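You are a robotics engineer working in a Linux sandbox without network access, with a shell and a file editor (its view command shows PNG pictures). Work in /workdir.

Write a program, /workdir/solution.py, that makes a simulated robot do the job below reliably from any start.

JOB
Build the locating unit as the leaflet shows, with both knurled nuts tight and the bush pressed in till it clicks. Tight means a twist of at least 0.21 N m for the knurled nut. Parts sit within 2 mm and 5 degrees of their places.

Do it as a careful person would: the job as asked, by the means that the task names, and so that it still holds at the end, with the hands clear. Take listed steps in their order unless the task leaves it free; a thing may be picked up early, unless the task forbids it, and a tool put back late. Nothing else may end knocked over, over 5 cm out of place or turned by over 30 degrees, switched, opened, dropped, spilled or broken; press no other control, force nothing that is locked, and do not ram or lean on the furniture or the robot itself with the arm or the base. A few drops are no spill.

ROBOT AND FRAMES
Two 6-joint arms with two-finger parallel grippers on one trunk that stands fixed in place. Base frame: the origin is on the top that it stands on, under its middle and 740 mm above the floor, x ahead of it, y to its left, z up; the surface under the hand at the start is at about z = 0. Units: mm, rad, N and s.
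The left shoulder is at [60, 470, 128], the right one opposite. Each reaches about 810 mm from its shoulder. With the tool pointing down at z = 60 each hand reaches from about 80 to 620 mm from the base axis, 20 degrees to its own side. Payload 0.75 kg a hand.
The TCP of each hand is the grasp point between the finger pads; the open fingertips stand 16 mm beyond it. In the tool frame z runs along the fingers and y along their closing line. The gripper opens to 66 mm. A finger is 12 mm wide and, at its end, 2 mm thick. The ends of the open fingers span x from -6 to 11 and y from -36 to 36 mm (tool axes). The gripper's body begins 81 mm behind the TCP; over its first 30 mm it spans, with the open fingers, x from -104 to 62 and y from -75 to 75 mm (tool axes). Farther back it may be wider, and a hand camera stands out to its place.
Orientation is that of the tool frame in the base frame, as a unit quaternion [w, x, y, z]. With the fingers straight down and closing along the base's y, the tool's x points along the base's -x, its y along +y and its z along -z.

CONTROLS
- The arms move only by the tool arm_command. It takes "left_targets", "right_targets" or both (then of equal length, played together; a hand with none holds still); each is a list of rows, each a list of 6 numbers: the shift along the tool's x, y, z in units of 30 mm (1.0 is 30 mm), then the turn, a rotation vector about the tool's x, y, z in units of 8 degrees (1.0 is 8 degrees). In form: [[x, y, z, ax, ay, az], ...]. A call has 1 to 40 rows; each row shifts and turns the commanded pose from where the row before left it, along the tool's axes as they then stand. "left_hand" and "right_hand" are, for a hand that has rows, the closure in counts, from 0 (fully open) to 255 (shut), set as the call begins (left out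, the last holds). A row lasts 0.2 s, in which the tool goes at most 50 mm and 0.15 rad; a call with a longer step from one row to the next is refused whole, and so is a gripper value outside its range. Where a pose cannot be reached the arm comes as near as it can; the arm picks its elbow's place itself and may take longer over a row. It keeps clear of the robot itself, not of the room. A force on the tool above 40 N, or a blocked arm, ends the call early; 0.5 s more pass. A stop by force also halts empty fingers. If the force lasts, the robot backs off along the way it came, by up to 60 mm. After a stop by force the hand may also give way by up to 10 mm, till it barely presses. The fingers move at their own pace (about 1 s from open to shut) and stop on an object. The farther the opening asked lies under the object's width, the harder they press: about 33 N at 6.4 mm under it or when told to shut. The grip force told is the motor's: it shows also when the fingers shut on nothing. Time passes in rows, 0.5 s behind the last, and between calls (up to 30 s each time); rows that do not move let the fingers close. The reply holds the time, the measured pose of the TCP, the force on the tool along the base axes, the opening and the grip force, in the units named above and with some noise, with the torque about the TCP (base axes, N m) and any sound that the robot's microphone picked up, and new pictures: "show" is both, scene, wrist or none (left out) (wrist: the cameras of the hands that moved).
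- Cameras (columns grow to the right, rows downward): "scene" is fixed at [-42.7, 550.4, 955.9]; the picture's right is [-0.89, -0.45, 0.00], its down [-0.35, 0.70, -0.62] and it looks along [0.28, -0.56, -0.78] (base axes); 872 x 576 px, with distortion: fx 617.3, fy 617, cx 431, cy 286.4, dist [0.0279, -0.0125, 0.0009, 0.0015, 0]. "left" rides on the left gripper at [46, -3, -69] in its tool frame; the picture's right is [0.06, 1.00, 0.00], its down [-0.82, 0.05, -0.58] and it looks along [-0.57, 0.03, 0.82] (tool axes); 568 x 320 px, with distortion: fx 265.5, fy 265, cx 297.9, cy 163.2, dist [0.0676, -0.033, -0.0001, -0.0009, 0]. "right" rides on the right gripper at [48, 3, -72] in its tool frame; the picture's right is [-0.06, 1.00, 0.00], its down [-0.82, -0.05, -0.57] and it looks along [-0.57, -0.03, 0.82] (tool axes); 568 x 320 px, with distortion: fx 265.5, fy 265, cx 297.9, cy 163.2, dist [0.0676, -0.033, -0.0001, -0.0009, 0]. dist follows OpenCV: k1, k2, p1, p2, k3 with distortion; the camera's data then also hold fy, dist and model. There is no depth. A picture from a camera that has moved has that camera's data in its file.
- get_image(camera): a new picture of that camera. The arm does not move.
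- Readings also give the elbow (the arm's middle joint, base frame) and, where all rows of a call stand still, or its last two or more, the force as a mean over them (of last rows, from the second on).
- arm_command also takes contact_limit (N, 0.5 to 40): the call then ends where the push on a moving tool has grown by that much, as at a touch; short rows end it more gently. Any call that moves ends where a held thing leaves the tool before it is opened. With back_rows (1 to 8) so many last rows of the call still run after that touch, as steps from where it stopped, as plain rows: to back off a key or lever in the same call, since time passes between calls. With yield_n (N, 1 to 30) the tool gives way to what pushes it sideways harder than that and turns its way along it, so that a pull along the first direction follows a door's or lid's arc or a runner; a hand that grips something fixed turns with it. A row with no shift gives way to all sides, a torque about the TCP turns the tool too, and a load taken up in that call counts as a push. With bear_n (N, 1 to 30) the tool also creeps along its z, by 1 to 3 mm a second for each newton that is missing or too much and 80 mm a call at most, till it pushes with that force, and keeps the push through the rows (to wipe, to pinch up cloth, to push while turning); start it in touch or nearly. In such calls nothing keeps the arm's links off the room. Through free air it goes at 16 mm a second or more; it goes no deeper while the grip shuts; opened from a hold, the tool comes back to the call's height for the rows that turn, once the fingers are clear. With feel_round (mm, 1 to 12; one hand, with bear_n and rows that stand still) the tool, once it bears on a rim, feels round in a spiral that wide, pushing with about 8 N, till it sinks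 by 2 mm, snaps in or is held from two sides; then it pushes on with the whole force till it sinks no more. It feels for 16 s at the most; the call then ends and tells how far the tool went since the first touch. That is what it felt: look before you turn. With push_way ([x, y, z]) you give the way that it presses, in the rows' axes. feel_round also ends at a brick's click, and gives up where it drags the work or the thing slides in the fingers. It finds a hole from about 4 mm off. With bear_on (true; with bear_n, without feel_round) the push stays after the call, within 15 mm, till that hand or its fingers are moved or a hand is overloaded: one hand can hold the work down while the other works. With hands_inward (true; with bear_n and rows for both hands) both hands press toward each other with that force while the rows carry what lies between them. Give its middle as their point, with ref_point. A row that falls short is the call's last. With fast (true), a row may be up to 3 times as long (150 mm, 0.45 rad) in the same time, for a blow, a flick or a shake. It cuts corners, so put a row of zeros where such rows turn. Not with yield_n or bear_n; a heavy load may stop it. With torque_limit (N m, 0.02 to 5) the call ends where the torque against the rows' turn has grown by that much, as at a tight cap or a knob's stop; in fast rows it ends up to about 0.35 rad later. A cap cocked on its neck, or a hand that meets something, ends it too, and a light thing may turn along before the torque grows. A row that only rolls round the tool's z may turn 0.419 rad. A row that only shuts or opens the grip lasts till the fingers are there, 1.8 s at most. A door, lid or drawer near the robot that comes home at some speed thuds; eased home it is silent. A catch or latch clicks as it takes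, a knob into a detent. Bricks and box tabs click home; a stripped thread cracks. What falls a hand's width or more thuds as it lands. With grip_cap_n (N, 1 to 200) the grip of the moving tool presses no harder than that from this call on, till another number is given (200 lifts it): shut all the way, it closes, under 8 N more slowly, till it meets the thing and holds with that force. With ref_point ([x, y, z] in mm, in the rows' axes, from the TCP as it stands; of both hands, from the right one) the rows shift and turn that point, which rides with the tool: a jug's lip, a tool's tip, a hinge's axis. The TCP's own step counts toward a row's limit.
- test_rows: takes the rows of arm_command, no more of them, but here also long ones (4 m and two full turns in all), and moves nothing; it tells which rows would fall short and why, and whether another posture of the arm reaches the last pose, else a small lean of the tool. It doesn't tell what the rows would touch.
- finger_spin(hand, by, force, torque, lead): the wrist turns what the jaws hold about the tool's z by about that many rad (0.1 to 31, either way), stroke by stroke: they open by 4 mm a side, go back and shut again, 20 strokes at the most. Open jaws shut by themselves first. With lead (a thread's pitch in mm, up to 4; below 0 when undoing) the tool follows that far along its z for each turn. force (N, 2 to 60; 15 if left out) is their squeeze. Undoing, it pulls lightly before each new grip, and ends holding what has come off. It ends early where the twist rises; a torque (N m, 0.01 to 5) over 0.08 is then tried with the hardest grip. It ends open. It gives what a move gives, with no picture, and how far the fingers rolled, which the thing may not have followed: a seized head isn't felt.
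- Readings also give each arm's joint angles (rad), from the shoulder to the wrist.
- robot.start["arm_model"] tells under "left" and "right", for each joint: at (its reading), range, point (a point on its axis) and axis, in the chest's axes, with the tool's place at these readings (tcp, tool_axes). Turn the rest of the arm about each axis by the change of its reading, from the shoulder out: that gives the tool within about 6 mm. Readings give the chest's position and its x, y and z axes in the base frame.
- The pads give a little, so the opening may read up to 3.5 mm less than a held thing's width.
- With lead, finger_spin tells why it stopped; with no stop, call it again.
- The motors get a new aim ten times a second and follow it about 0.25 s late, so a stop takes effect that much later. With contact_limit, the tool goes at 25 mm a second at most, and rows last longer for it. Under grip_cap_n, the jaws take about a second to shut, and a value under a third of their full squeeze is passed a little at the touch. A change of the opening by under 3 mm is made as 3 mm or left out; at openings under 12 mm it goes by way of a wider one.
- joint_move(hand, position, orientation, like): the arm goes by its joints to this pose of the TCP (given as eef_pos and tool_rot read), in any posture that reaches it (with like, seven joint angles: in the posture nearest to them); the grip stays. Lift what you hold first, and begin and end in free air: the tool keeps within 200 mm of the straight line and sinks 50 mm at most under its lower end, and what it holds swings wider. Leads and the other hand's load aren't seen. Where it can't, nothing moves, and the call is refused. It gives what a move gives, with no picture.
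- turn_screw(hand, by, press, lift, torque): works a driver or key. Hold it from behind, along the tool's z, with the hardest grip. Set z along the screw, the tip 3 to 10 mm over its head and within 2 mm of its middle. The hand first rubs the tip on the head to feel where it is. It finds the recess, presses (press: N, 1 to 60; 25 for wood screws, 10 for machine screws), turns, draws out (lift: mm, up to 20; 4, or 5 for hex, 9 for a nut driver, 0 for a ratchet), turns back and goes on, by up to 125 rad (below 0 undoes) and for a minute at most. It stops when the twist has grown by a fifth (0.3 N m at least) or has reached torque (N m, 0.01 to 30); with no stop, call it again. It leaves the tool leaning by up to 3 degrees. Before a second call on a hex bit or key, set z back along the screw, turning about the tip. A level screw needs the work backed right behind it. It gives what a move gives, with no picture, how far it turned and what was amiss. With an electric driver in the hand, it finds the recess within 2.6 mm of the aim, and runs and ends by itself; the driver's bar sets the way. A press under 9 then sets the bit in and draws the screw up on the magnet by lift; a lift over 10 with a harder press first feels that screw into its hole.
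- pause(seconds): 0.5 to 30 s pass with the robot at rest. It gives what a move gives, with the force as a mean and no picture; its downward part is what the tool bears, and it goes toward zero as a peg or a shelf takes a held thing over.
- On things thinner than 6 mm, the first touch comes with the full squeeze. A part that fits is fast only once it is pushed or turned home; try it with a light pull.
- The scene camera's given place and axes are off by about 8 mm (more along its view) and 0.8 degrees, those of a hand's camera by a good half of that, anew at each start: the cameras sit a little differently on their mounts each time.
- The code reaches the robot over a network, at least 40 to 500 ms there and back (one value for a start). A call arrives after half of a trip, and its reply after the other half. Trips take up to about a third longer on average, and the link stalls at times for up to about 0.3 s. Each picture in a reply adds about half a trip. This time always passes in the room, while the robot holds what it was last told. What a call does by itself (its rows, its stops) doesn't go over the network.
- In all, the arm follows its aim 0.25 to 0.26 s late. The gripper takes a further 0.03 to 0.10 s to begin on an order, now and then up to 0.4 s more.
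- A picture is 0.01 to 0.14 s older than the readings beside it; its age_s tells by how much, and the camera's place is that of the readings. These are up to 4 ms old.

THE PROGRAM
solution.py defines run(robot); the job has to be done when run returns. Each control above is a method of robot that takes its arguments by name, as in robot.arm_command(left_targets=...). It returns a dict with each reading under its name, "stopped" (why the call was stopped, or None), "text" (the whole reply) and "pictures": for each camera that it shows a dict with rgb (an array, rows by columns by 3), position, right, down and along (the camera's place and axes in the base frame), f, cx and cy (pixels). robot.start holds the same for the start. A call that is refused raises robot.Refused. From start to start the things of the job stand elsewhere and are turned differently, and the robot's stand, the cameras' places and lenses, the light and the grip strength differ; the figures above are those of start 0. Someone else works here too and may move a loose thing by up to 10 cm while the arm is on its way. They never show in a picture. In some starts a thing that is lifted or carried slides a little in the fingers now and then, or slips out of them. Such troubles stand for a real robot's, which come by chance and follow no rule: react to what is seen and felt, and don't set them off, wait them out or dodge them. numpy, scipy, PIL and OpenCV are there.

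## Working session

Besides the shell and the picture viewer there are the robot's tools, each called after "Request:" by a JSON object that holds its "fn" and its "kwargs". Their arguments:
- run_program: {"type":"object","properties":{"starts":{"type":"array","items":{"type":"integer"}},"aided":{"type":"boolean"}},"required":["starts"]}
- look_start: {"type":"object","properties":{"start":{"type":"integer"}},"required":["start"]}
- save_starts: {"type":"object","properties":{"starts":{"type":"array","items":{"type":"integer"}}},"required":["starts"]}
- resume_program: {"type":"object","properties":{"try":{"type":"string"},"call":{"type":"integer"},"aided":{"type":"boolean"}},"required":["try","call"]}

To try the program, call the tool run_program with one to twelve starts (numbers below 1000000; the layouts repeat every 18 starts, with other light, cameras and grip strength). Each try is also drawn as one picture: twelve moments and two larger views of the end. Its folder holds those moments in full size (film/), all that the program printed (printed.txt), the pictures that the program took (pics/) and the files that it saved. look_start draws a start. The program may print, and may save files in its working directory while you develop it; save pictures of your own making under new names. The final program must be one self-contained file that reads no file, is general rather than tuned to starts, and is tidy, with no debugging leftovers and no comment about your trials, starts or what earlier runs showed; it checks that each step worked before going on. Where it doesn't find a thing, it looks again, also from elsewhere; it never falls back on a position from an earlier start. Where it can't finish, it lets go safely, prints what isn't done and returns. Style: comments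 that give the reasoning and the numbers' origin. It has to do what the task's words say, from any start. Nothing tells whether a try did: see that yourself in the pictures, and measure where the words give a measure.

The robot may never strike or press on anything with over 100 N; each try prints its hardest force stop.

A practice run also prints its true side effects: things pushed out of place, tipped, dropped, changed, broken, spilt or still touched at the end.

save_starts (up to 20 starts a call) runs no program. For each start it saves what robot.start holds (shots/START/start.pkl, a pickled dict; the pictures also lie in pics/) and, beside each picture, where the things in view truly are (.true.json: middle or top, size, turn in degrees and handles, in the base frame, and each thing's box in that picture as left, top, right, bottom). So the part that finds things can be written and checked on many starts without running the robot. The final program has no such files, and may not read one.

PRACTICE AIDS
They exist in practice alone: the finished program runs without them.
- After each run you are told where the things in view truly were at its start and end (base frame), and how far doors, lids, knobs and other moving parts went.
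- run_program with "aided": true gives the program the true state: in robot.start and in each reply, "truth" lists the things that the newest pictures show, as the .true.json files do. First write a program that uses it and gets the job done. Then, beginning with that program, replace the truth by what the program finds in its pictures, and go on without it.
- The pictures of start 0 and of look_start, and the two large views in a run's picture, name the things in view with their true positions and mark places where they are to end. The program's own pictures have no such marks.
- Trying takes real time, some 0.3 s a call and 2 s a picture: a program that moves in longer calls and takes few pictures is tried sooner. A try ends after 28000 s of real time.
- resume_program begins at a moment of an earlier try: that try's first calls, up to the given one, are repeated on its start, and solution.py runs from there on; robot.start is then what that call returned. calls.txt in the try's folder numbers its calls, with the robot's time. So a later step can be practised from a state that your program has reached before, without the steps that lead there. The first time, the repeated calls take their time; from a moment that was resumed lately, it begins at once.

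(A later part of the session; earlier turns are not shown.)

```bash
cd /workdir; sed -n 290,303p src/g_job.py; cat src/e_arm.py
```

```text
            # Each move ends about a millimetre off by chance; the chamfers take up to 1.5 mm.
            for allowed in (0.7, 0.9, 1.1, 1.3, 1.5):
                self.watch(arm, arm.approach(seat(step.entry + 5), look=True))
                arm.learn()
                miss = between(seat(step.entry + 5) @ part.local, part.pose)
                print(f'    over the seat, off by {miss[:3].round(2)} mm {(miss[3:] / DEG).round(2)} deg')  # dbg
                if np.linalg.norm(miss[:2]) < allowed and np.linalg.norm(miss[3:]) < 1.5 * DEG:
                    break
            # The part is let go a little early where the fingers would meet the unit.
            solids, last = self.world.solids(without=[part]), step.entry - 3.5 if step.kind == 'nut' else level - 1.5
            while arm.room(seat(last), arm.width + 1, solids) < 0.8 and last < step.entry:
                last += 0.5
            # The arm is soft, so a part that catches shows as the hand staying behind.
            for height in [*np.arange(step.entry - 5, last + 3, -10), last]:
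# ---------------------------------------------------------------------------------------------- moving an arm

ROW = np.repeat([30, 8 * DEG], 3)    # the units of arm_command's rows


class Trouble(Exception):
    """A step can't go on as planned, but may be tried again."""


class Stuck(Exception):
    """The job can't be finished."""


def quaternion_matrix(q):
    w, axis = q[0], np.array(q[1:], float)
    return cv2.Rodrigues(unit(axis) * 2 * np.arctan2(np.linalg.norm(axis), w))[0]


def camera_pose(picture):
    u, _, v = np.linalg.svd(np.array([picture['right'], picture['down'], picture['along']]).T)
    return pose(picture['position'], u @ v)


def gripper_points(width):
    """Points on the gripper (tool frame) and the room that each needs. The fingertips' corners come first."""
    points = []
    # The fingers taper: their depth, their span in x, and their inner and outer faces from the opening.
    for z, low, high, inner, outer in ((15.5, -6, 9, 0, 2.5), (8, -6, 11, 0, 5.5), (0, -7, 12, 1, 9), (-9, -10, 14, 2, 13),
                                       (-18, -13, 16, 3, 18), (-30, -18, 22, 4, 30), (-45, -22, 25, 6, 40), (-62, -24, 25, 6, 42)):
        points += [(x, side * (width / 2 + y), z, 0 if z > -20 else 4)
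                   for side in (-1, 1) for y in (inner, outer) for x in (low, (low + high) / 2, high)]
    points += [(x, y, -81, 10) for x in (-28, 0, 28) for y in np.linspace(-75, 75, 9)]
    points += [(x, y, -71, 10) for x in (42, 60) for y in (-18, 0, 18)]
    points += [(x, y, -94, 10) for x in (-104, -85, -65, -45) for y in (-20, 0, 20)]
    points += [(x, 0, z, 35) for x, z in ((-85, -120), (-40, -130), (30, -115), (0, -160), (0, -200))]
    return np.array(points, float)


# With the elbow straighter than this, the joints' friction alone reads as 30 N and nears the robot's force stop.
BENT = 0.78


def ease(hand, q):
    """How far joint readings are from the nearest limit, in rad; below zero they are out of bounds.

    The ranges are those of arm_model, less a margin for friction. The elbow must stay bent, the wrist off
    its singular straight, and the robot refuses to swing an arm more than 77 degrees toward its mast.
    """
    waist = (-75.5 * DEG, 1.2) if hand == 'left' else (-1.2, 75.5 * DEG)
    low, high = np.array([waist, (-1.6, 1.17), (0.55, 2.9), (-2.0, 2.0), (0.3, 2.12), (-2.97, 2.97)]).T
    return np.minimum(q - low, high - q).min(-1)


class Arm:
    """Moves one arm to true poses and keeps its part of the filter up to date."""

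    # What the joint offsets leave unexplained; it changes over some 150 mm of travel.
    SLACK = spread(0.4, 0.5, 0.12, 0.12)

    def __init__(self, robot, world, hand):
        self.robot, self.world, self.hand = robot, world, hand
        self.joints = world.put(Joints(hand), np.eye(4), np.array([2, 2, 2, 3, 3, 5]) * DEG)
        self.tool = world.put(Thing(), np.eye(4), self.SLACK, self.joints)
        mount = inverse(self._read_pose(robot.start)) @ camera_pose(robot.start['pictures'][hand])
        self.camera = world.put(Thing(), mount, spread(4.5, 9, 0.45, 0.45), self.tool)
        self.joints.reading = joints_for(hand, self._read_pose(robot.start))
        self.held, self.grip, self.heard = None, None, ''
        self.tried = []    # tool poses that have failed in the present step
        self.note(robot.start)
        self._lose_track()

    def _read_pose(self, reply):
        return pose(reply[self.hand + '_eef_pos'], quaternion_matrix(reply[self.hand + '_tool_rot']))

    def note(self, reply):
        """Takes in a reply's readings."""
        reading = joints_for(self.hand, self._read_pose(reply))
        way = np.abs(reading - self.joints.reading) @ (450, 450, 300, 150, 150, 50) / 150
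        keep = np.exp(-way / 2)
        self.tool.local = moved(np.eye(4), keep * between(np.eye(4), self.tool.local))
        self.world.fade(self.tool, keep, np.sqrt(1 - keep ** 2) * self.SLACK)
        self.world.fade(self.joints, 1, np.full(6, 0.02 * DEG * np.sqrt(way)))
        self.joints.reading, self.reply, self.width = reading, reply, reply[self.hand + '_width']
        self.heard += str(reply.get('heard') or '')

    def _lose_track(self):
        """Rows add to the commanded pose, which can't be read; some calls change it by an unknown amount."""
        self.goal, self.command, self.on_track = self.joints.reading, self._read_pose(self.reply), False
        self.way, self.bias = np.zeros(6), self._friction(self.goal)[0]

    def regain_track(self):
        """A joint move to where the arm is sets the commanded pose outright. For free air only."""
        if not self.on_track:
            place, rotation = (list(self.reply[self.hand + name]) for name in ('_eef_pos', '_tool_rot'))
            like = list(self.reply[self.hand + '_joint angles'])
            try:
                reply = self.robot.joint_move(hand=self.hand, position=place, orientation=rotation, like=like)
            except self.robot.Refused:
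                return
            self._lose_track()
            self.on_track = not reply['stopped']
            self.note(reply)

    def reading_for(self, tool):
        return (joints_for(self.hand, tool @ inverse(self.tool.local)) - self.joints.offsets + np.pi) % (2 * np.pi) - np.pi

    def pose_at(self, reading):
        return forward(self.hand, reading + self.joints.offsets) @ self.tool.local

    @property
    def aim(self):
        """Where the tool is meant to be."""
        return self.pose_at(self.goal)

    @property
    def holding(self):
        """The pads give by up to 3.5 mm; fingers that are closer than that have lost their part."""
        return -5 < self.width - self.grip.width < 2

    def _friction(self, q):
        """How far each joint sags under gravity, and how far friction makes it trail; fitted to test moves."""
        _, points, tool = links(self.hand, q)
        elbow, wrist, hand = (np.hypot(*(p - SHOULDER[self.hand])[:2]) for p in (points[2], points[3], tool[:3, 3] - 100 * tool[:3, 2]))
        moment = 9.81e-3 * (0.5 * elbow * np.sign(q[1] + ELBOW_OFFSET) + 0.5 * wrist + 0.9 * hand)
        return np.array([0, 3.2 * moment, 6, 0, 3, 0]) * 1e-3, np.array([2.5, 1.9 * moment + 4.5, 6.5, 3, 3, 3]) * 1e-3

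    def follow(self, path, opening=None, look=False, **options):
        """Leads the joints through a list of readings, a row or more for each. Gives a view if asked."""
        commands = []
        for q in path:
            self.way = np.where(abs(q - self.goal) > 4e-4, np.sign(q - self.goal), self.way)
            sag, trail = self._friction(q)
            self.goal = q
            commands.append(q - sag + self.way * trail + self.bias)
        rows, last = [], joints_for(self.hand, self.command)
        for q in commands:
            # A row that only rolls the wrist may be nearly three times as long as another.
            most = 0.41 if abs(q - last)[:5].max() < 1e-7 else 0.14
            for count in itertools.count(int(abs(q - last).max() / 0.41) + 1):
                poses = [self.command] + [forward(self.hand, last + (q - last) * (i + 1) / count) for i in range(count)]
                steps = np.array([between(a, b) for a, b in zip(poses, poses[1:])])
                if np.linalg.norm(steps[:, :3], axis=1).max() < 40 and np.linalg.norm(steps[:, 3:], axis=1).max() < most:
                    break
            rows += (steps / ROW).round(6).tolist()
            self.command, last = poses[-1], q
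        rows += [[0.0] * 6] * (2 if look else 1)
        if opening is not None:
            options[self.hand + '_hand'] = int(np.clip(round(255 * (1 - opening / 66.4)), 0, 255))
        for first in range(0, len(rows), 40):
            show = 'wrist' if look and first + 40 >= len(rows) else 'none'
            try:
                reply = self.robot.arm_command(**{self.hand + '_targets': rows[first:first + 40]}, show=show, **options)
            except self.robot.Refused as refusal:
                reply = dict(self.reply, stopped=str(refusal))
            self.note(reply)
            if reply['stopped'] or 'out of reach' in reply['text']:
                self._lose_track()
                raise Trouble(f"the {self.hand} arm was stopped: {reply['stopped'] or 'out of reach'}")
        return self._view(reply) if look else None

    def _view(self, reply):
        view = self.world.view(reply['pictures'][self.hand], self.camera)
        view.mask_fingers(inverse(self.camera.local), self.width)
        return view

    def find_fingers(self, view):
        """Corrects the camera's mount on the fingers. Only a clean fit counts, as they have inner edges too."""
        self.world.track(view.with_fingers(), self.tool, fingers(self.width), quality=0.87)
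        view.mask_fingers(inverse(self.camera.local), self.width)

    def look(self):
        return self.follow([], look=True)

    def line(self, start, end, step):
        """Readings along a straight line between two tool poses."""
        twist = between(start, end)
        count = int(max(np.linalg.norm(twist[:3]), 300 * np.linalg.norm(twist[3:])) / step) + 1
        return [self.reading_for(moved(start, twist * (i + 1) / count)) for i in range(count)]

    def glide(self, target, step=3, **options):
        return self.follow(self.line(self.aim, target, step), **options)

    def approach(self, target, beyond=0, **options):
        """Comes down on a pose from 14 mm over it, and on by so much.

        Where a joint sticks depends on how it came, so each is brought in over a fresh stroke and always the
        same way; the error that is left then repeats itself and can be taken out.
        """
        over = self.reading_for(raised(target, 14))
        run_up = np.where(self.reading_for(target) - over < -2e-3, -1, 1) * np.array([6, 0, 0, 12, 0, 12]) * 1e-3
        path = self.line(self.aim, self.pose_at(over - run_up), 15) + [over - run_up, over - run_up / 2, over]
        return self.follow(path + self.line(raised(target, 14), raised(target, -beyond), 3.5), **options)

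    def learn(self):
        """Takes out most of the error that the last move in free air has left; the rest of it is chance."""
        self.bias = self.bias + 0.7 * np.clip(self.goal - self.joints.reading, -0.025, 0.025)

    def relax(self, tool):
        """Aims at a pose with no allowance for friction: the joints stay put, and give way alike to all sides."""
        self.goal = np.r_[self.reading_for(tool)[:5], self.goal[5]]
        self.way[:5] = 0

    def roll(self, angle, wait, **options):
        """Rolls the wrist to a reading, after some rows in which the fingers can move."""
        angles = np.linspace(self.goal[5], angle, int(abs(angle - self.goal[5]) / 0.4) + 2)[1:]
        return self.follow([self.goal] * wait + [np.r_[self.goal[:5], each] for each in angles], **options)

    @property
    def twist(self):
        """The torque against a clockwise roll. It comes from the roll's own motor, which has little friction."""
        return -np.dot(self.reply[self.hand + '_wrist_torque'], self._read_pose(self.reply)[:3, 2])

    def room(self, tool, width, solids, cargo=None):
        """The least free room around the gripper, and around what it holds, at a pose."""
        points = gripper_points(width) if cargo is None else np.vstack([gripper_points(width), cargo])
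        places = apply(tool, points[:, :3])
        return (np.minimum(solids.distance(places), places[:, 2] + 2) - points[:, 3]).min()

    def near_turret(self, tool):
        """The robot refuses no pose farther than this from the arm's foot; that was mapped with test_rows."""
        return np.linalg.norm(tool[:2, 3] - SHOULDER[self.hand][:2]) < 225 and tool[2, 3] < 135

    def admits(self, tool):
        """Whether the robot lets the hand come down to a pose, with 6 mm to spare toward the turret."""
        if not self.near_turret(tool):
            return True
        nearer = pose(6 * unit((SHOULDER[self.hand] - tool[:3, 3]) * (1, 1, 0))) @ tool
        over, *down = (self.reading_for(raised(nearer, up)) for up in (130, 45, -3))
        poses = [forward(self.hand, q) for q in [*np.linspace(joints_for(self.hand, self.command), over, 6), *down]]
        rows = [(between(a, b) / ROW).round(6).tolist() for a, b in zip(poses, poses[1:])]
        try:
            return 'fall short' not in self.robot.test_rows(**{self.hand + '_targets': rows})['text']
        except self.robot.Refused:
            return False

    def within_reach(self, tool):
        """The pose itself, or the same place with the tool leaning out as far as keeps the elbow bent."""
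        out = tool[:2, 3] - SHOULDER[self.hand][:2]
        for lean in np.arange(0, 50, 2) * DEG:
            leant = pose(tool[:3, 3], cv2.Rodrigues(np.r_[unit(out)[::-1] * (1, -1), 0] * lean)[0] @ tool[:3, :3])
            reading = self.reading_for(leant)
            if reading[2] > BENT - 0.08 and reading[4] < 2.1:
                break
        return leant

    def upright_path(self, tool, height):
        """Readings from a pose straight up to a height."""
        rises = np.linspace(0, max(height - tool[2, 3], 0), int(max(height - tool[2, 3], 0) / 18) + 2)
        return [self.reading_for(self.within_reach(raised(tool, rise))) for rise in rises]

    def travel(self, target, **options):
        """Goes up, across and down to a pose, at the lowest height that keeps well clear of everything."""
        solids, cargo = self.world.solids(without=[self.held]), None
        if self.held:
            edges = apply(self.held.local, self.held.shape.fixed_edges[::4, :3])
            cargo = np.c_[edges, np.zeros(len(edges))]
        width, routes = max(self.width, options.get('opening', 0)), []
        for height, tuck in itertools.product((0, 110, 140, 170, 200, 240, 290), (0, 0.5)):
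            up, down = self.upright_path(self.aim, height), self.upright_path(target, height)[::-1]
            # Tucking the arm in on the way takes the hand past the leaflet.
            count = int((abs(down[0] - up[-1]) * (500, 500, 400, 250, 250, 240)).max() / 30) + 2
            shares = np.linspace(0, 1, count)[:, None]
            across = up[-1] + shares * (down[0] - up[-1]) + tuck * np.sin(np.pi * shares) * (0, -0.6, 0.6, 0, 0, 0)
            finer = np.vstack([across, (across[1:] + across[:-1]) / 2])
            path = up + list(across[1:-1]) + down
            tools = [self.pose_at(q) for q in finer]
            if ease(self.hand, np.array(path)).min() > min(ease(self.hand, self.goal), 0) - 0.03 and not any(map(self.near_turret, tools)):
                routes.append((min(self.room(tool, width, solids, cargo) for tool in tools), path))
                if routes[-1][0] > 18:
                    break
        room, path = max(routes, key=lambda route: route[0], default=(0, None))
        if room < 4:
            raise Trouble(f'the {self.hand} arm has no free way')
        self.bias = np.zeros(6)
        return self.follow([q for before, q in zip([self.goal] + path, path) if abs(q - before).max() > 1e-4], **options)

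    def park(self):
        """Out to the arm's own side, clear of the other arm."""
        side = 1 if self.hand == 'left' else -1
        target = pose(SHOULDER[self.hand] + (210, side * 110, 200), rot_z(side * 0.48) @ DOWN)
        if np.linalg.norm(self.aim[:3, 3] - target[:3, 3]) > 40:
            self.travel(target)

    def viewpoints(self, target, distance, tilt, turn, leeway=40):
        """Tool poses that show a place over the fingertips, the best first.

        They keep near a distance, a tilt from straight above and a turn of the hand, the last within its leeway.
        """
        options = np.array(list(itertools.product(range(-leeway, leeway + 1, 20), (0, 12, 24), range(-30, 36, 5), (0, 35, 70))))
        turns, tilts, leans, farther = options[np.argsort(abs(options) @ (1 / 40, 1 / 10, 1 / 15, 1 / 30), kind='stable')].T
        out = heading(np.array(target[:2]) - SHOULDER[self.hand][:2])
        # The line of sight that passes over the fingertips lies 19 degrees off the tool's axis.
        rotations = rot_z(out) @ rot_y(-leans * DEG) @ rot_z((turn + turns) * DEG) @ rot_y((19 - tilt - tilts) * DEG) @ DOWN
        ahead = self.camera.local[:3, 3] + np.outer(distance + farther, rot_y(-19 * DEG)[:, 2])
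        tools = pose(target - np.einsum('nij,nj->ni', rotations, ahead), rotations)
        readings, solids = self.reading_for(tools), self.world.solids(without=[self.held])
        return (tool for tool in tools[(ease(self.hand, readings) > 0.03) & (readings[:, 2] > BENT)]
                if not self.near_turret(tool) and self.room(tool, 66, solids) > 25)
```

```bash
cd /workdir; cat src/d_world.py
```

```text
# ---------------------------------------------------------------------------------------------- the estimate

class Thing:
    """Something with an uncertain pose relative to its parent (None for the robot's base frame)."""

    def __init__(self, kind=None):
        self.kind, self.shape = kind, SHAPES.get(kind, Shape())
        self.parent, self.local, self.slots = None, np.eye(4), None
        self.credit = 1    # how often it was seen, less how often it was plainly not there

    @property
    def pose(self):
        return self.local if self.parent is None else self.parent.pose @ self.local

    def twists(self):
        """How an error in each of its six values moves it, as twists in the base frame."""
        return adjoint(self.pose)

    def correct(self, step):
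        self.local = moved(self.local, step)


class Joints(Thing):
    """An arm's end. Its six values are the joints' offsets from their readings, which stay nearly constant."""

    def __init__(self, hand):
        super().__init__()
        self.hand, self.reading, self.offsets = hand, np.zeros(6), np.zeros(6)

    @property
    def pose(self):
        return forward(self.hand, self.reading + self.offsets)

    def twists(self):
        axes, points, _ = links(self.hand, self.reading + self.offsets)
        return np.c_[np.cross(points, axes), axes].T

    def correct(self, step):
        self.offsets = self.offsets + step


def spread(across, up, tilt, turn):
    """Standard deviations of a pose: sideways and along its z in mm, tilt and turn in degrees."""
    return np.array([across, across, up, tilt * DEG, tilt * DEG, turn * DEG])


class World:
    """One Kalman filter over the arms, the cameras and all things that have been found."""

    # What no number of edges makes up for: a model's small errors and the lens's.
    FIT_FLOOR = np.diag(spread(0.12, 0.2, 0.12, 0.08) ** 2)

    def __init__(self):
        self.things, self.covariance = [], np.zeros((0, 0))
        self.wood, self.bare = {}, np.zeros(GRID.shape[:2], bool)

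    def put(self, thing, local, deviations, parent=None):
        """Enters a thing, or forgets what was known of it."""
        if thing.slots is None:
            thing.slots = slice(len(self.covariance), len(self.covariance) + 6)
            self.covariance = np.pad(self.covariance, (0, 6))
        if thing not in self.things:
            self.things.append(thing)
        thing.local, thing.parent = local, parent
        self.fade(thing, 0, deviations)
        return thing

    def fade(self, thing, keep, deviations, about=np.eye(4)):
        """Keeps a share of a thing's error and adds new uncertainty, with turns about a point of the thing."""
        self.covariance[thing.slots] *= keep
        self.covariance[:, thing.slots] *= keep
        self.covariance[thing.slots, thing.slots] += adjoint(about) * np.square(deviations) @ adjoint(about).T

    def drop(self, thing):
        if thing in self.things:
            self.things.remove(thing)

    def all(self, kind):
        return [thing for thing in self.things if thing.kind == kind]

    def loose(self, kinds):
        return [thing for thing in self.things if thing.kind in kinds and thing.parent is None]

    def solids(self, frame=np.eye(4), without=()):
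        into = inverse(frame)
        placed = [(into @ thing.pose, thing.shape.solids) for thing in self.things if thing not in without]
        return Solids([(where @ middle, half, is_round) for where, solids in placed + [(into, STAND)]
                       for middle, half, is_round in solids])

    def relative(self, camera, thing):
        """A thing's pose in a camera, how it depends on the filter's values, and its covariance."""
        jacobian = np.zeros((6, len(self.covariance)))
        for link, sign in ((thing, 1), (camera, -1)):
            while link is not None:
                jacobian[:, link.slots] += sign * link.twists()
                link = link.parent
        jacobian = adjoint(inverse(thing.pose)) @ jacobian
        return inverse(camera.pose) @ thing.pose, jacobian, jacobian @ self.covariance @ jacobian.T + self.FIT_FLOOR

    def absorb(self, thing, match):
        """The filter's update, repeated because the first corrections of the joints are large."""
        soften = np.linalg.inv(np.eye(6) + match.information @ self.FIT_FLOOR)
        information, pull = soften @ match.information, soften @ match.pull
        total = np.zeros(len(self.covariance))
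        for _ in range(3):
            expected, jacobian, _ = self.relative(match.view.camera, thing)
            shared = self.covariance @ jacobian.T
            gain = shared @ np.linalg.inv(np.eye(6) + information @ jacobian @ shared)
            step = gain @ (pull - information @ (between(match.pose, expected) - jacobian @ total)) - total
            total += step
            for each in self.things:
                each.correct(step[each.slots])
        self.covariance = self.covariance - gain @ information @ shared.T
        self.covariance = (self.covariance + self.covariance.T) / 2

    def view(self, picture, camera):
        """Prepares a picture. Colours are judged against the wood in each camera's first, wide picture."""
        view = View(picture, camera)
        if camera not in self.wood:
            tints = view.tints[view.valid > 0]
            wooden = (tints[:, 0] > 0.1) & (tints[:, 0] < 0.5) & (tints[:, 1] < -0.18) & (tints[:, 1] > -0.7) & (tints[:, 2] > 4.2)
            self.wood[camera] = np.median(tints[wooden if wooden.any() else ~wooden], axis=0)
        view.wood = self.wood[camera]
        return view

    def match(self, view, thing, shape=None):
        """Fits a thing near where it is expected, as widely as that is uncertain. Nothing is changed yet."""
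        shape = shape or thing.shape
        expected, _, covariance = self.relative(view.camera, thing)
        others = self.solids(view.camera.pose, without=[thing])
        pixel = max(expected[2, 3], 50) / view.focal[0]
        deviations = np.sqrt(np.diag(covariance))
        radius = min(3 * deviations[:2].max(), 120)
        swing = 2.5 * deviations[5] if shape.period else 0
        starts = [expected]
        if radius + swing * shape.radius > 6 * pixel and expected[2, 3] > 50:
            # Turn and height are stepped so that the outline shifts by some five pixels from one to the next.
            span = shape.radius / pixel / 5
            turns = np.linspace(-swing, swing, 2 * min(round(swing * span), 5) + 1) if swing * span > 0.5 else [0]
            rise = 2.5 * deviations[2]
            count = min(round(rise / np.linalg.norm(expected[:3, 3]) * span), 6)
            tried = [expected @ pose((0, 0, up), rot_z(turn)) for turn in turns
                     for up in (np.linspace(-rise, rise, 2 * count + 1) if count else [0])]
            starts += [start for _, start in best_shifts(view, shape, tried, expected[:3, :2].T, radius)[:6]]
        blur = radius + 3 * (deviations[2] + deviations[3:5].max() * shape.radius)
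        matches = [Match(view, shape, start, expected, covariance, others, np.clip(blur / pixel, 3, 8)) for start in starts]
        return max(matches, key=lambda match: match.merit)

    def track(self, view, thing, shape=None, quality=0.5):
        """Updates a thing from a view if it is there."""
        match = self.match(view, thing, shape)
        found = match.convincing and match.quality > quality
        if found:
            self.absorb(thing, match)
        return found

    def track_held(self, view, part, pinch):
        """Updates a part that is pinched at a point along its y. It may have slid on the pads or swung between them."""
        steady = self.match(view, part)
        expected, _, covariance = self.relative(view.camera, part)
        covariance = covariance + adjoint(pinch) * SLIDE ** 2 @ adjoint(pinch).T
        swung = [expected @ pinch @ pose(rotation=rot_y(swing * DEG)) @ inverse(pinch) for swing in range(-20, 21, 4)]
        starts = swung[3:8] + [start for _, start in best_shifts(view, part.shape, swung, expected[:3, [0, 2]].T, 8)[:4]]
        others = self.solids(view.camera.pose, without=[part])
        slid = max((Match(view, part.shape, start, expected, covariance, others, 8) for start in starts), key=lambda match: match.merit)
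        # One camera tells little about depth and tilt, so a slide counts only if it shifts the outline clearly.
        rims = part.shape.fixed_edges[:, :3]
        shift = np.linalg.norm(view.project(apply(slid.pose, rims)) - view.project(apply(steady.pose, rims)), axis=1).mean()
        if slid.seen > 0.15 and slid.quality > 0.5 and slid.rims > max(steady.rims + 0.3, 0.7) and shift > 3:
            print(f'    SLID {between(expected @ pinch, slid.pose @ pinch).round(2)} rims {steady.rims:.2f} -> {slid.rims:.2f}')  # dbg
            self.fade(part, 1, SLIDE, pinch)
            self.absorb(part, slid)
        elif steady.seen > 0.15 and steady.quality > 0.5:
            self.absorb(part, steady)
        else:  # dbg
            print(f'    held part unseen q {steady.quality:.2f} {slid.quality:.2f} c {steady.colour:.2f} seen {steady.seen:.2f}')  # dbg

    def review(self, view):
        """Checks the loose parts in a view, and drops what was a false find or has been taken away."""
        for part in self.loose(PARTS):
            if np.linalg.norm(part.pose[:3, 3] - view.camera.pose[:3, 3]) < sight(part.kind):
                match = self.match(view, part)
                if match.seen > 0.3 and match.convincing and match.quality > 0.58:
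                    self.absorb(part, match)
                    part.credit = min(part.credit + 1, 3)
                elif match.seen > 0.5:
                    part.credit -= 1
                    print(f'    missed {part.kind} {part.pose[:3, 3].round()} q {match.quality:.2f} seen {match.seen:.2f} credit {part.credit}')  # dbg
                    if not part.credit:
                        self.drop(part)

    def note_bare_top(self, view):
        """Marks where the wood shows: there is clutter on the top that has no model."""
        points = apply(inverse(view.camera.pose), GRID)
        self.bare |= view.shows(points) & (points[..., 2] < 500) & (sample(view.like('wood'), view.project(points)) > 0.5)

    def shown(self, view, farthest):
        """The cells of the top on which a part would show whole, and near enough."""
        points = apply(inverse(view.camera.pose), CELLS + (0, 0, BASE_TOP + 1))
        in_sight = cv2.erode((view.shows(points) & (np.linalg.norm(points, axis=2) < farthest)).astype(np.uint8), np.ones((5, 5)))
        return (in_sight > 0) & ~self.solids(view.camera.pose).hide(points.reshape(-1, 3), np.zeros(3)).reshape(in_sight.shape)

    def postures(self, kind, places, astray):
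        """For each place, how a thing can rest there, as (shape, height): as it is kept, or in any way if it is astray."""
        floors = [(0.0, None)] * len(places)
        for thing in self.things:
            if thing.shape.deck and kind in PARTS:
                under = thing.shape.body.distance(apply(inverse(thing.pose), np.c_[places, 0 * places[:, 0] + thing.pose[2, 3] + 1.5])) < 0
                top = round(thing.pose[2, 3] + thing.shape.deck)
                floors = [(top, thing.kind) if covers and top > floor[0] else floor for covers, floor in zip(under, floors)]
        every = [([KEPT[kind, below]] if (kind, below) in KEPT else [])
                 + [(shape, height) for shape in [SHAPES[kind]] + TOPPLED.get(kind, [])] for height, below in floors]
        home = 'board' if kind in ON_BOARD else None
        return every if astray else [postures[:below == home] for postures, (_, below) in zip(every, floors)]

    def search(self, view, kind, astray):
        """Looks for one more thing of a kind. Gives the best find, as enter takes it, or None."""
        into, others = inverse(view.camera.pose), self.solids(view.camera.pose)
        rounds = Solids([(into @ thing.pose @ solid[0], *solid[1:]) for thing in self.things for solid in thing.shape.solids if solid[2]])
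        places = LEAFLET_SEEDS if kind == 'leaflet' else self._seeds(view, kind)
        proposals = {}
        for place, postures in zip(places, self.postures(kind, places, astray)):
            for rank, (shape, height) in enumerate(postures):
                # Turning in steps that shift its far end by 8 mm keeps an outline within the blur of the coarse search.
                turns = np.arange(0, shape.period, 8 / shape.radius) if shape.period else [0]
                if kind == 'leaflet':
                    turns = np.arange(-0.5, 0.5, 0.05)
                starts = [into @ pose((*place, height), rot_z(turn)) for turn in turns]
                for score, start in best_shifts(view, shape, starts, into[:3, :2].T, 0.4 * shape.radius + 15 if is_large(kind) else 22)[:2]:
                    proposals.setdefault(shape, []).append((score, start, height, rank))
        finds = []
        for shape, entries in proposals.items():
            entries = (entry for entry in sorted(entries, key=lambda entry: -entry[0]) if self._stands_free(shape, entry[1], others, rounds))
            for _, start, height, rank in itertools.islice(entries, 12):
                # A plate that was dropped may lie aslant on something.
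                for doubt, deviations in enumerate([RESTING, ASLANT] if astray and shape.deck else [RESTING]):
                    covariance = self._covariance_at(view.camera, view.camera.pose @ start) + np.diag(deviations ** 2)
                    match = Match(view, shape, start, start, covariance, others, 6 + 2 * doubt)
                    if (self._is_find(kind, match) and self._stands_free(shape, match.pose, others, rounds)
                            and (shape, height) in self.postures(kind, (view.camera.pose @ match.pose)[None, :2, 3], astray)[0]):
                        finds.append((match.merit - 0.04 * min(rank, 2) - 0.12 * doubt, match, height, deviations))
        return max(finds, key=lambda find: find[0])[1:] if finds else None

    @staticmethod
    def _is_find(kind, match):
        """The leaflet is too big for one picture, but a corner with two clean edges tells enough."""
        seen, quality = {'leaflet': (0.18, 0.85), 'board': (0.4, 0.8), 'base': (0.4, 0.72)}.get(kind, (0.4, 0.65))
        rims = 0.62 if kind == 'dowel' else 0.5    # any two lines side by side pass for its flanks
        return match.convincing and match.colour > 0.4 and match.seen > seen and match.quality > quality and match.rims > rims

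    @staticmethod
    def _stands_free(shape, where, others, rounds):
        """It may not lie within something known, nor line up with a known round thing, whose edges could pass for its own."""
        edges = apply(where, shape.edges(inverse(where)[:3, 3])[::3, :3])
        return (len(edges) > 0 and others.distance(apply(where, shape.skin)).min() > -2
                and rounds.hide(3 * edges, np.zeros(3), margin=1.5).mean() < 0.4)

    def _seeds(self, view, kind):
        """Small things are sought all over the top; for the large ones only the best patches of their colour are tried."""
        shape, spacing = SHAPES[kind], 5 if is_large(kind) else 30
        places, middle = GRID[::spacing // 5, ::spacing // 5], shape.skin.mean(0)
        points = apply(inverse(view.camera.pose), places + (0, 0, middle[2] + 8))
        in_sight = view.shows(points) & (np.linalg.norm(points, axis=2) < sight(kind))
        if not is_large(kind):
            return places[cv2.dilate(in_sight.astype(np.uint8), np.ones((3, 3))) * (points[..., 2] > 40) > 0][:, :2]
        like, size = sample(view.like(shape.colour), view.project(points)) * in_sight, shape.radius / 3 / spacing
        patch = cv2.GaussianBlur(like, (0, 0), size) - 0.7 * cv2.GaussianBlur(like, (0, 0), 2.5 * size)
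        peaks = (patch == cv2.dilate(patch, np.ones((int(2 * size) | 1,) * 2))) & (patch > 0.08)
        return places[peaks][np.argsort(-patch[peaks])[:8], :2] - (middle[0], 0)

    def _covariance_at(self, camera, where):
        """How uncertain a known pose is as a camera sees it."""
        probe = Thing()
        probe.local, probe.slots = where, slice(0, 6)
        _, jacobian, _ = self.relative(camera, probe)
        jacobian[:, probe.slots] -= np.eye(6)
        return jacobian @ self.covariance @ jacobian.T

    def enter(self, kind, match, height, deviations):
        """Enters a thing that was found, and the rails under a shim."""
        thing, where = Thing(kind), match.view.camera.pose @ match.pose
        level = pose((*where[:2, 3], height), rot_z(heading(where[:3, 0])))
        thing.shape = match.shape
        self.put(thing, level if deviations is RESTING else where, deviations * (3, 3, 1, 1, 1, 2))
        self.absorb(thing, match)
        if 'shim' in kind and height == RAIL_TOP and deviations is RESTING:
            self.put(Thing('rails'), raised(thing.pose, -RAIL_TOP), np.zeros(6))
        return thing


def is_large(kind):
    return SHAPES[kind].radius > 50


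def sight(kind):
    """Up to what distance a thing shows well enough: the smallest then span some ten pixels."""
    return 900 if kind in LANDMARKS else 330 if kind in ON_BOARD else 450


LANDMARKS = ('base', 'leaflet', 'board')
ON_BOARD = ('nut', 'bush', 'washer', 'dowel')
PARTS = ('riser', 'green shim', 'blue shim', 'red shim', 'retainer', 'ring', *ON_BOARD, 'pin')
# The top in steps of 5 mm, and in cells of 20 mm.
GRID = np.stack(np.meshgrid(np.arange(-90, 760, 5.0), np.arange(-640, 641, 5.0), 0.0, indexing='ij'), -1)[:, :, 0]
CELLS = GRID[::4, ::4]
LEAFLET_SEEDS = np.array([(x, y) for x in range(400, 800, 120) for y in range(-420, 421, 120)], float)
# How far a part may get out of place in the fingers; the pads allow no more than a slide and a swing.
SLIDE = np.array([3, 0.5, 3, 0.7 * DEG, 7 * DEG, 0.7 * DEG])
# A thing that rests somewhere is level and at a known height; its place and turn are free.
RESTING, ASLANT = spread(10, 0.3, 0.2, 10), spread(10, 8, 7, 10)
```

```bash
cd /workdir; cat src/c_vision.py src/f_plan.py
```

```text
# ---------------------------------------------------------------------------------------------- pictures

# Ranges of log(red / green), log(blue / green) and log(green), each less that of the wooden top in the same
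# camera, which takes out the light and the colour cast. They were read off the things in many pictures.
COLOURS = {
    'wood': ((-0.05, 0.07), (-0.1, 0.06), (-0.6, 0.4)),
    'white': ((-0.26, -0.12), (0.17, 0.36), (-0.25, 1.0)),
    'steel': ((-0.3, -0.12), (0.19, 0.45), (-0.5, 1.0)),
    'polished': ((-0.3, 0.02), (0.0, 0.45), (-0.8, 0.8)),
    'black': ((-0.32, -0.08), (0.17, 0.5), (-2.5, -0.15)),
    'yellow': ((-0.26, 0.1), (-2.0, -0.32), (-0.8, 0.8)),
    'brass': ((-0.2, 0.1), (-2.0, 0.3), (-0.8, 0.9)),
    'orange': ((0.2, 0.8), (-1.0, 0.05), (-1.0, 0.5)),
    'red': ((0.38, 1.5), (0.17, 0.5), (-1.3, 0.3)),
    'green': ((-1.8, -0.65), (-0.4, 0.25), (-0.6, 0.6)),
    'blue': ((-1.5, -0.48), (0.65, 1.4), (-1.2, 0.4)),
}
MIRRORS = ('steel', 'polished')    # these take on the colour of what is next to them


def sample(image, pixels, how=cv2.INTER_LINEAR):
    pixels = pixels.astype(np.float32)
    return cv2.remap(image, pixels[..., 0], pixels[..., 1], how)


class View:
    """A picture freed of its distortion. Poses are given in the camera's frame."""

    def __init__(self, picture, camera):
        self.camera = camera
        self.focal, self.centre = np.array([picture['f'], picture['fy']]), np.array([picture['cx'], picture['cy']])
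        matrix = np.array([[self.focal[0], 0, self.centre[0]], [0, self.focal[1], self.centre[1]], [0, 0, 1]])
        height, width = picture['rgb'].shape[:2]
        u, v = cv2.initUndistortRectifyMap(matrix, np.array(picture['dist'], float), None, matrix, (width, height), cv2.CV_32F)
        straight = cv2.remap(picture['rgb'].astype(np.float32), u, v, cv2.INTER_CUBIC, borderMode=cv2.BORDER_REPLICATE)
        self.image = np.maximum(cv2.GaussianBlur(straight, (0, 0), 0.7), 0)
        self.valid = ((u > 2) & (u < width - 3) & (v > 2) & (v < height - 3)).astype(np.uint8)
        self.valid[[0, -1]] = self.valid[:, [0, -1]] = 0
        self.frame = self.valid.copy()
        # Slopes are taken as a share of the brightness around, so that an edge in the shade counts as well.
        self.brightness = cv2.GaussianBlur(self.image.mean(2), (0, 0), 4) + 40
        self.slopes = [cv2.Sobel(self.image, -1, i, 1 - i, scale=1 / 8) for i in (1, 0)]
        self.wood = np.zeros(3)
        self.likeness = {}

    def project(self, points):
        return points[..., :2] / np.maximum(points[..., 2:], 1) * self.focal + self.centre

    def shows(self, points):
        pixels = np.clip(self.project(points).round(), 0, np.array(self.valid.shape[::-1]) - 1).astype(int)
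        return (self.valid[pixels[..., 1], pixels[..., 0]] > 0) & (points[..., 2] > 20)

    def normals(self, points, tangents):
        along = unit(self.project(points + 0.1 * tangents) - self.project(points))
        return np.c_[-along[:, 1], along[:, 0]]

    def with_fingers(self):
        self.valid = self.frame.copy()
        return self

    def mask_fingers(self, tool, width):
        self.with_fingers()
        self.likeness = {}
        self.__dict__.pop('ridges', None)
        for side in (-1, 1):
            corners = self.project(apply(tool, finger_outline(width, side)))
            # Behind its tapered end a finger widens and fills the picture's lower corner.
            back = corners[0] + 0.15 * (corners[0] - corners[1])
            beyond = [corners[-1] + 3 * (corners[-1] - corners[-2]), (back[0] + side * 900, 2000), back + (side * 900, -150), back]
            polygon = [np.vstack([corners, beyond]).round().astype(np.int32)]
            cv2.fillPoly(self.valid, polygon, 0)
            cv2.polylines(self.valid, polygon, True, 0, 7)

    @cached_property
    def tints(self):
        red, green, blue = np.log(self.image + 10).transpose(2, 0, 1)
        return np.dstack([red - green, blue - green, green])

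    def like(self, colour):
        """How well each pixel fits a colour, from 0 to 1."""
        if colour not in self.likeness:
            low, high = np.array(COLOURS[colour]).T + self.wood
            outside = np.maximum(np.maximum(low - self.tints, self.tints - high), 0) / (0.06, 0.08, 0.15)
            self.likeness[colour] = (np.exp(-0.5 * (outside ** 2).sum(2)) * self.valid).astype(np.float32)
        return self.likeness[colour]

    @staticmethod
    def strength(contrast):
        """Grain and noise stay under about 1.5 % of the brightness a pixel; 5 % is a clear edge."""
        return np.clip((contrast - 0.015) / 0.035, 0, 1)

    @cached_property
    def ridges(self):
        """Thin edges as vectors at twice their angle, so that clutter of all directions sums to nothing."""
        across, down = self.slopes
        double = np.dstack([(across ** 2 - down ** 2).sum(2), 2 * (across * down).sum(2)])
        size = np.sqrt(np.linalg.norm(double, axis=2))
        angle = 0.5 * np.arctan2(double[..., 1], double[..., 0])
        grid, step = np.dstack(np.indices(size.shape)[::-1]), np.dstack([np.cos(angle), np.sin(angle)])
        crest = (size >= sample(size, grid + step)) & (size > sample(size, grid - step))
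        return (unit(double) * (self.strength(size / self.brightness) * crest * self.valid)[..., None]).astype(np.float32)

    def crossings(self, pixels, normals, reach, contrast):
        """The edges met along each normal: their offsets in pixels and their strengths."""
        offsets = np.arange(-reach, reach + 0.1, 0.5)
        path = pixels[:, None] + offsets[:, None] * normals[:, None]
        across, down = (sample(slope, path, cv2.INTER_CUBIC) for slope in self.slopes)
        nx, ny = normals.T[:, :, None, None]
        size, skew = np.linalg.norm(across * nx + down * ny, axis=2), np.linalg.norm(across * ny - down * nx, axis=2)
        before, here, after = size[:, :-2], size[:, 1:-1], size[:, 2:]
        crest = (here > before) & (here >= after) & (here > 1.6 * skew[:, 1:-1])
        crest &= sample(self.valid, path[:, 1:-1], cv2.INTER_NEAREST) > 0
        peak = np.clip(0.25 * (before - after) / np.minimum(before - 2 * here + after, -1e-6), -0.5, 0.5)
        return offsets[1:-1] + peak, crest * self.strength(here / contrast / np.maximum(sample(self.brightness, path[:, 1:-1]), 40))


class Match:
    """A shape fitted to the edges in a view.

    It starts from one pose and is held near the expected one by that pose's covariance. The outcome: pose,
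    information (what the picture alone tells about it), seen (the share of its edges in sight), quality (the
    share of those that were found), rims (the same without the flanks, which fit as well when the thing slides
    along them) and colour (how well its skin has the right one).
    """

    def __init__(self, view, shape, start, expected, covariance, others, reach):
        self.view, self.shape, self.pose = view, shape, start
        self.seen = self.quality = self.rims = self.colour = self.strain = 0.0
        firmness = np.linalg.inv(covariance)
        # Each sample is drawn to the edges near it; "near" narrows from the reach down to under a pixel.
        for widths in np.geomspace(reach / 2, 0.7, 12).reshape(4, 3):
            samples = shape.edges(inverse(self.pose)[:3, 3])
            in_sight = self._in_sight(samples[:, :3], others)
            self.seen, samples = in_sight.sum() / max(len(samples), 1), samples[in_sight]
            if len(samples) < 12:
                self.seen = 0.0
                return
            points, rotation = apply(self.pose, samples[:, :3]), self.pose[:3, :3]
            pixels, normals = view.project(points), view.normals(points, samples[:, 3:6] @ rotation.T)
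            pull = normals * view.focal / points[:, 2:]
            pull = np.c_[pull, -(pull * points[:, :2]).sum(1) / points[:, 2]] @ rotation
            jacobian = np.c_[pull, np.cross(samples[:, :3], pull)]
            offsets, strengths = view.crossings(pixels, normals, np.ceil(2 * widths[0]) + 1, shape.contrast)
            # Neighbouring samples err alike, so all together count as 40 at most, of half a pixel each.
            trust = min(1, 40 / len(samples), len(np.unique(pixels // 3, axis=0)) / len(samples)) / 0.5 ** 2
            step, strain = np.zeros(6), between(expected, self.pose)
            for width in np.repeat(widths, 2):
                near = strengths * np.exp(-0.5 * ((offsets - (jacobian @ step)[:, None]) / width) ** 2)
                total = near.sum(1) + 1e-9
                weighted = jacobian.T * (trust * total / (total + 0.25))
                self.information, pull = weighted @ jacobian, weighted @ ((near * offsets).sum(1) / total)
                step = np.linalg.solve(self.information + firmness, pull - firmness @ strain)
            self.pose, self.pull = moved(self.pose, step), pull - self.information @ step
        found = (strengths * (abs(offsets - (jacobian @ step)[:, None]) < 1.0)).max(1)
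        self.quality, self.rims = found.mean(), found @ samples[:, 6] / max(samples[:, 6].sum(), 1)
        self.strain = np.sqrt((strain + step) @ firmness @ (strain + step))
        self.colour = self._likeness(shape.skin, others, 1) * (1 - self._likeness(shape.beside, others, 0))

    def _likeness(self, points, others, unseen):
        points = points[~self.shape.body.hide(points, inverse(self.pose)[:3, 3])]
        points = apply(self.pose, points[self._in_sight(points, others)])
        return sample(self.view.like(self.shape.colour), self.view.project(points)[None]).mean() if len(points) else unseen

    @property
    def merit(self):
        return (self.quality + self.rims) / 2 * (0.5 + 0.5 * self.colour) * min(1, 0.5 + self.seen) - 0.01 * self.strain

    @property
    def convincing(self):
        return self.seen > 0.15 and self.quality > 0.5 and self.strain < 6 and (self.colour > 0.4 or self.shape.colour in MIRRORS)

    def _in_sight(self, points, others):
        points = apply(self.pose, points)
        return self.view.shows(points) & ~others.hide(points, np.zeros(3))


def best_shifts(view, shape, starts, plane, radius):
    """Slides each start pose over a disc in a plane (two unit vectors); gives (score, pose), the best first."""
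    pixel = max(starts[0][2, 3], 50) / view.focal[0]
    blur = float(np.clip(radius / pixel / 8, 1.5, 5).round(0))
    key = ('ridges', blur)
    if key not in view.likeness:
        view.likeness[key] = cv2.GaussianBlur(view.ridges, (0, 0), blur) * np.float32(2.5 * blur)
    steps = np.arange(-radius, radius + 1e-6, radius / np.ceil(radius / (1.4 * blur * pixel)))
    shifts = np.array([(a, b) for a in steps for b in steps if np.hypot(a, b) <= radius + 1e-6]) @ plane
    found = []
    for start in starts:
        eye = inverse(start)[:3, 3]
        samples = shape.edges(eye)
        samples = samples[::len(samples) // 130 + 1]
        points = apply(start, samples[:, :3])
        nx, ny = view.normals(points, samples[:, 3:6] @ start[:3, :3].T).T
        ridges = sample(view.likeness[key], view.project(points + shifts[:, None]))
        scores = np.minimum(ridges[..., 0] * (nx * nx - ny * ny) + ridges[..., 1] * 2 * nx * ny, 1).mean(1)
        skin = apply(start, shape.skin[~shape.body.hide(shape.skin, eye)])
        if len(skin):
            scores *= 0.2 + sample(view.like(shape.colour), view.project(skin + shifts[:, None])).mean(1)
        if len(shape.beside):
            scores *= 1 - sample(view.like(shape.colour), view.project(apply(start, shape.beside) + shifts[:, None])).mean(1)
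        found.append((scores.max(), pose(shifts[scores.argmax()]) @ start))
    return sorted(found, key=lambda entry: -entry[0])


# ---------------------------------------------------------------------------------------------- choosing a grasp

# For each part: the width that the fingers close on, the height on the part where they touch, and how far
# their tips reach past that point.
GRIPS = {
    'dowel': (12, 55, 8), 'riser': (40, 23, 8), 'blue shim': (40, 2.5, 4), 'red shim': (40, 1.5, 4),
    'retainer': (40, 8, 5), 'washer': (26, 2, 4), 'nut': (30, 13, 9.5), 'bush': (28, 15.5, 3.5),
    'ring': (34, 7, 4.5), 'pin': (22.6, 46, 8),
}
# The same for a part that lies on its side, where the top would stop the fingertips, and for one upside down.
SIDE_GRIPS = {**GRIPS, 'dowel': (12, 53, 3), 'pin': (22.6, 46, 7), 'nut': (30, 13.5, 6)}
FLIPPED_GRIPS = {'nut': (30, 12, 6), 'bush': (22.6, 6, 4)}
STROKE = 2.8    # a nut is spun by rolling the wrist from minus this to plus this
LEANS = np.arange(-90, 91, 5) * DEG
RELAY = 4.5    # setting a part down on the way costs as much as leaning by 35 degrees at both ends
PLAY = 16    # the fingers open this much wider than a part, where there is room


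class Grip:
    """How a part is pinched: with so much play for the open fingers, and a plate so far off its middle."""

    def __init__(self, kind, upness=1.0, play=PLAY, shift=0):
        flipped = upness < -0.5
        self.kind, (self.width, height, past) = kind, (GRIPS if upness > 0.5 else FLIPPED_GRIPS if flipped else SIDE_GRIPS)[kind]
        self.opening, self.pinch = self.width + play, pose((shift, 0, height), DOWN if flipped else np.eye(3))
        self.cost = (PLAY - play) / 5 + abs(shift) / (20 if 'shim' in kind else 6)
        # The pads' middle is 2 mm off the tool's axis, but a nut has to lie on that axis to be spun.
        self.reach = pose((0 if kind == 'nut' else -2, 0, past - 16))

    def tool(self, lean):
        """The tool's pose in the part's frame. It leans about the closing line; below 0 its camera is on top."""
        return self.pinch @ pose(rotation=rot_y(-lean) @ DOWN) @ self.reach


def grips_for(part):
    """Shims are light enough to be taken by an end; their shifts keep the fingers off the rails."""
    shifts = (0, 15, -15, 49, -49) if 'shim' in part.kind else (0, 20, -20) if part.shape.deck else (0,)
    grips = [Grip(part.kind, part.shape.own[2, 2], play, shift) for shift in shifts for play in (PLAY, 9)]
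    return sorted(grips, key=lambda grip: grip.cost)


class Holds:
    """The ways in which an arm can hold a part at a pose and lift it by rise: a table of costs by lean and turn.

    The fingers need so much room when the part is raised by clear. With a roll, the wrist should be near it.
    """

    def __init__(self, arm, grip, where, solids, rise=45, clear=5, least_room=3, roll=None):
        self.arm, self.grip, self.where, self.solids = arm, grip, where, solids
        self.rise, self.clear, self.least_room, self.roll = rise, clear, least_room, roll
        self.turns, self.known = np.arange(0, 2 * np.pi, SHAPES[grip.kind].period or 10 * DEG), {}

    @cached_property
    def tools(self):
        return self.where @ pose(rotation=rot_z(self.turns)) @ self.grip.tool(LEANS)[:, None]

    @cached_property
    def costs(self):
        low, high = (self.arm.reading_for(raised(self.tools, up)) for up in (0, self.rise))
        margin = np.minimum(ease(self.arm.hand, low), ease(self.arm.hand, high))
        tilt = np.arccos(np.clip(-self.tools[..., 2, 2], -1, 1)) / DEG
        # Leaning with the camera low gives a flat view, which tells least about where things are.
        costs = tilt / np.where(self.tools[..., 2, 0] < 0, 15, 30) + 0.5 * abs(low[..., 3])
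        costs += 4 * np.maximum(0, 0.25 - margin) + 5 * np.maximum(0, BENT + 0.1 - high[..., 2])
        costs += 0.1 * abs(low[..., 5]) if self.roll is None else abs(low[..., 5] - self.roll) + np.where(LEANS, np.inf, 0)[:, None]
        for tool in self.arm.tried:
            # The trace is over 2.75 for orientations within 29 degrees of each other.
            alike = (self.tools[..., :3, :3] * tool[:3, :3]).sum((-1, -2)) > 2.75
            costs += 1.5 * alike * (np.linalg.norm(self.tools[..., :3, 3] - tool[:3, 3], axis=-1) < 12)
        # The fingers close level, unless a plate lies aslant and leaves no choice.
        level = abs(self.tools[..., 2, 1]) < (0.6 if SHAPES[self.grip.kind].period else 0.15)
        return np.where((margin > 0) & level & (tilt < 66), costs, np.inf)

    @cached_property
    def bounds(self):
        return self.costs.min(1)

    def best(self, index):
        """(cost, turn) of the best hold at one lean, now with the room around the hand and the camera's view."""
        if index not in self.known:
            rims = SHAPES[self.grip.kind].fixed_edges[:, :3]
            foot, best = apply(raised(self.where, self.rise - 15), rims[rims[:, 2] < rims[:, 2].min() + 1]), (np.inf, None)
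            for k in np.argsort(self.costs[index]):
                cost, tool = self.costs[index, k], self.tools[index, k]
                if cost >= best[0]:
                    break
                room = self.arm.room(raised(tool, self.clear), self.grip.opening, self.solids)
                if room > self.least_room and self.arm.admits(tool):
                    # The part's foot should be in sight as it enters or leaves its seat.
                    hidden = self.solids.hide(foot, apply(raised(tool, self.rise - 15), self.arm.camera.local[:3, 3]))
                    best = min(best, (cost + max(0, 10 - room) / 4 + 2 * hidden.mean(), self.turns[k]))
            self.known[index] = best
        return self.known[index]


class Plan:
    """Carries a part to a place in one grasp: the lean, and the turn about the part's axis at both ends."""

    def __init__(self, cost=np.inf, arm=None, grip=None, place=None, lean=0.0, take_turn=0.0, put_turn=0.0):
        self.cost, self.arm, self.grip, self.place = cost, arm, grip, place
        self.lean, self.take_turn, self.put_turn = lean, take_turn, put_turn


def carry(takes, puts, extra, best):
    """The cheapest plan, given each arm's holds at the start and at the place, an extra cost and a plan to beat."""
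    for take, put in zip(takes, puts):
        if extra >= best.cost or extra + take.bounds.min() >= best.cost:
            continue
        for index in np.argsort(take.bounds + put.bounds):
            if extra + take.bounds[index] + put.bounds[index] >= best.cost:
                break
            cost = extra + put.best(index)[0]
            if cost + take.bounds[index] < best.cost and cost + take.best(index)[0] < best.cost:
                best = Plan(cost + take.best(index)[0], take.arm, take.grip, put.where, LEANS[index], take.best(index)[1], put.best(index)[1])
    return best


def free_spots(world, part, near):
    """Places on the bare top with room for a part and the fingers around it, the nearest and roomiest first."""
    spots = GRID[::5, ::5].reshape(-1, 3)
    bare = 5 * cv2.distanceTransform(cv2.medianBlur(world.bare.astype(np.uint8), 3), cv2.DIST_L2, 3)[::5, ::5].ravel().clip(0, 99)
    free = np.minimum(world.solids(without=[part]).distance(spots + (0, 0, 5)), bare + 8) - part.shape.radius
    off_turrets = np.min([np.linalg.norm((spots - SHOULDER[hand])[:, :2], axis=1) for hand in HANDS], axis=0) > 250
    order = np.argsort(np.linalg.norm(spots - near, axis=1) - 2 * np.minimum(free, 60))
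    return spots[order][(off_turrets & (free > 28))[order]]


def plan_for(world, arms, part, place, depth, least_room):
    """The best way to a seat that lies so deep under its entry. It may lead to a spot where a hand takes it on."""
    solids, roll, best = world.solids(without=[part]), -STROKE if part.kind == 'nut' else None, Plan()

    def holds(grip, where, **options):
        return [Holds(arm, grip, where, solids, **options) for arm in arms]

    def seats(grip):
        return holds(grip, place, rise=depth + 19, clear=np.clip(depth - 5, 5, 9), least_room=2, roll=roll)

    takes = {grip: holds(grip, part.pose @ part.shape.own, least_room=least_room) for grip in grips_for(part)}
    if not any(take.best(index)[0] < np.inf for each in takes.values() for take in each for index in np.argsort(take.bounds)):
        return best
    for grip, take in takes.items():
        best = carry(take, seats(grip), grip.cost, best)
    spots, again = free_spots(world, part, place[:3, 3])[:80], [Grip(part.kind, play=play) for play in (PLAY, 9)]
    ends = {grip: seats(grip) for grip in again}
    for spot in spots:
        halt, onward = pose(spot, place[:3, :3]), Plan(best.cost - RELAY - 0.7)
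        for grip, end in ends.items():
            onward = carry(holds(grip, halt), end, grip.cost, onward)
        for grip, take in takes.items() if onward.arm else ():
            best = carry(take, holds(grip, halt), grip.cost + RELAY + onward.cost, best)
    # What can't be set upright in one grasp is first laid on its side, across the arm's reach.
    if not best.arm and isinstance(part.shape, Toppled):
        for spot, (grip, take), turn in itertools.product(spots[:30], takes.items(), (90, -90, 180)):
            for index, arm in enumerate(arms):
                halt = pose(spot, rot_z(heading(spot - SHOULDER[arm.hand]) + turn * DEG)) @ TOPPLED[part.kind][0].own
                best = carry([take[index]], [Holds(arm, grip, halt, solids)], grip.cost, best)
    return best
```

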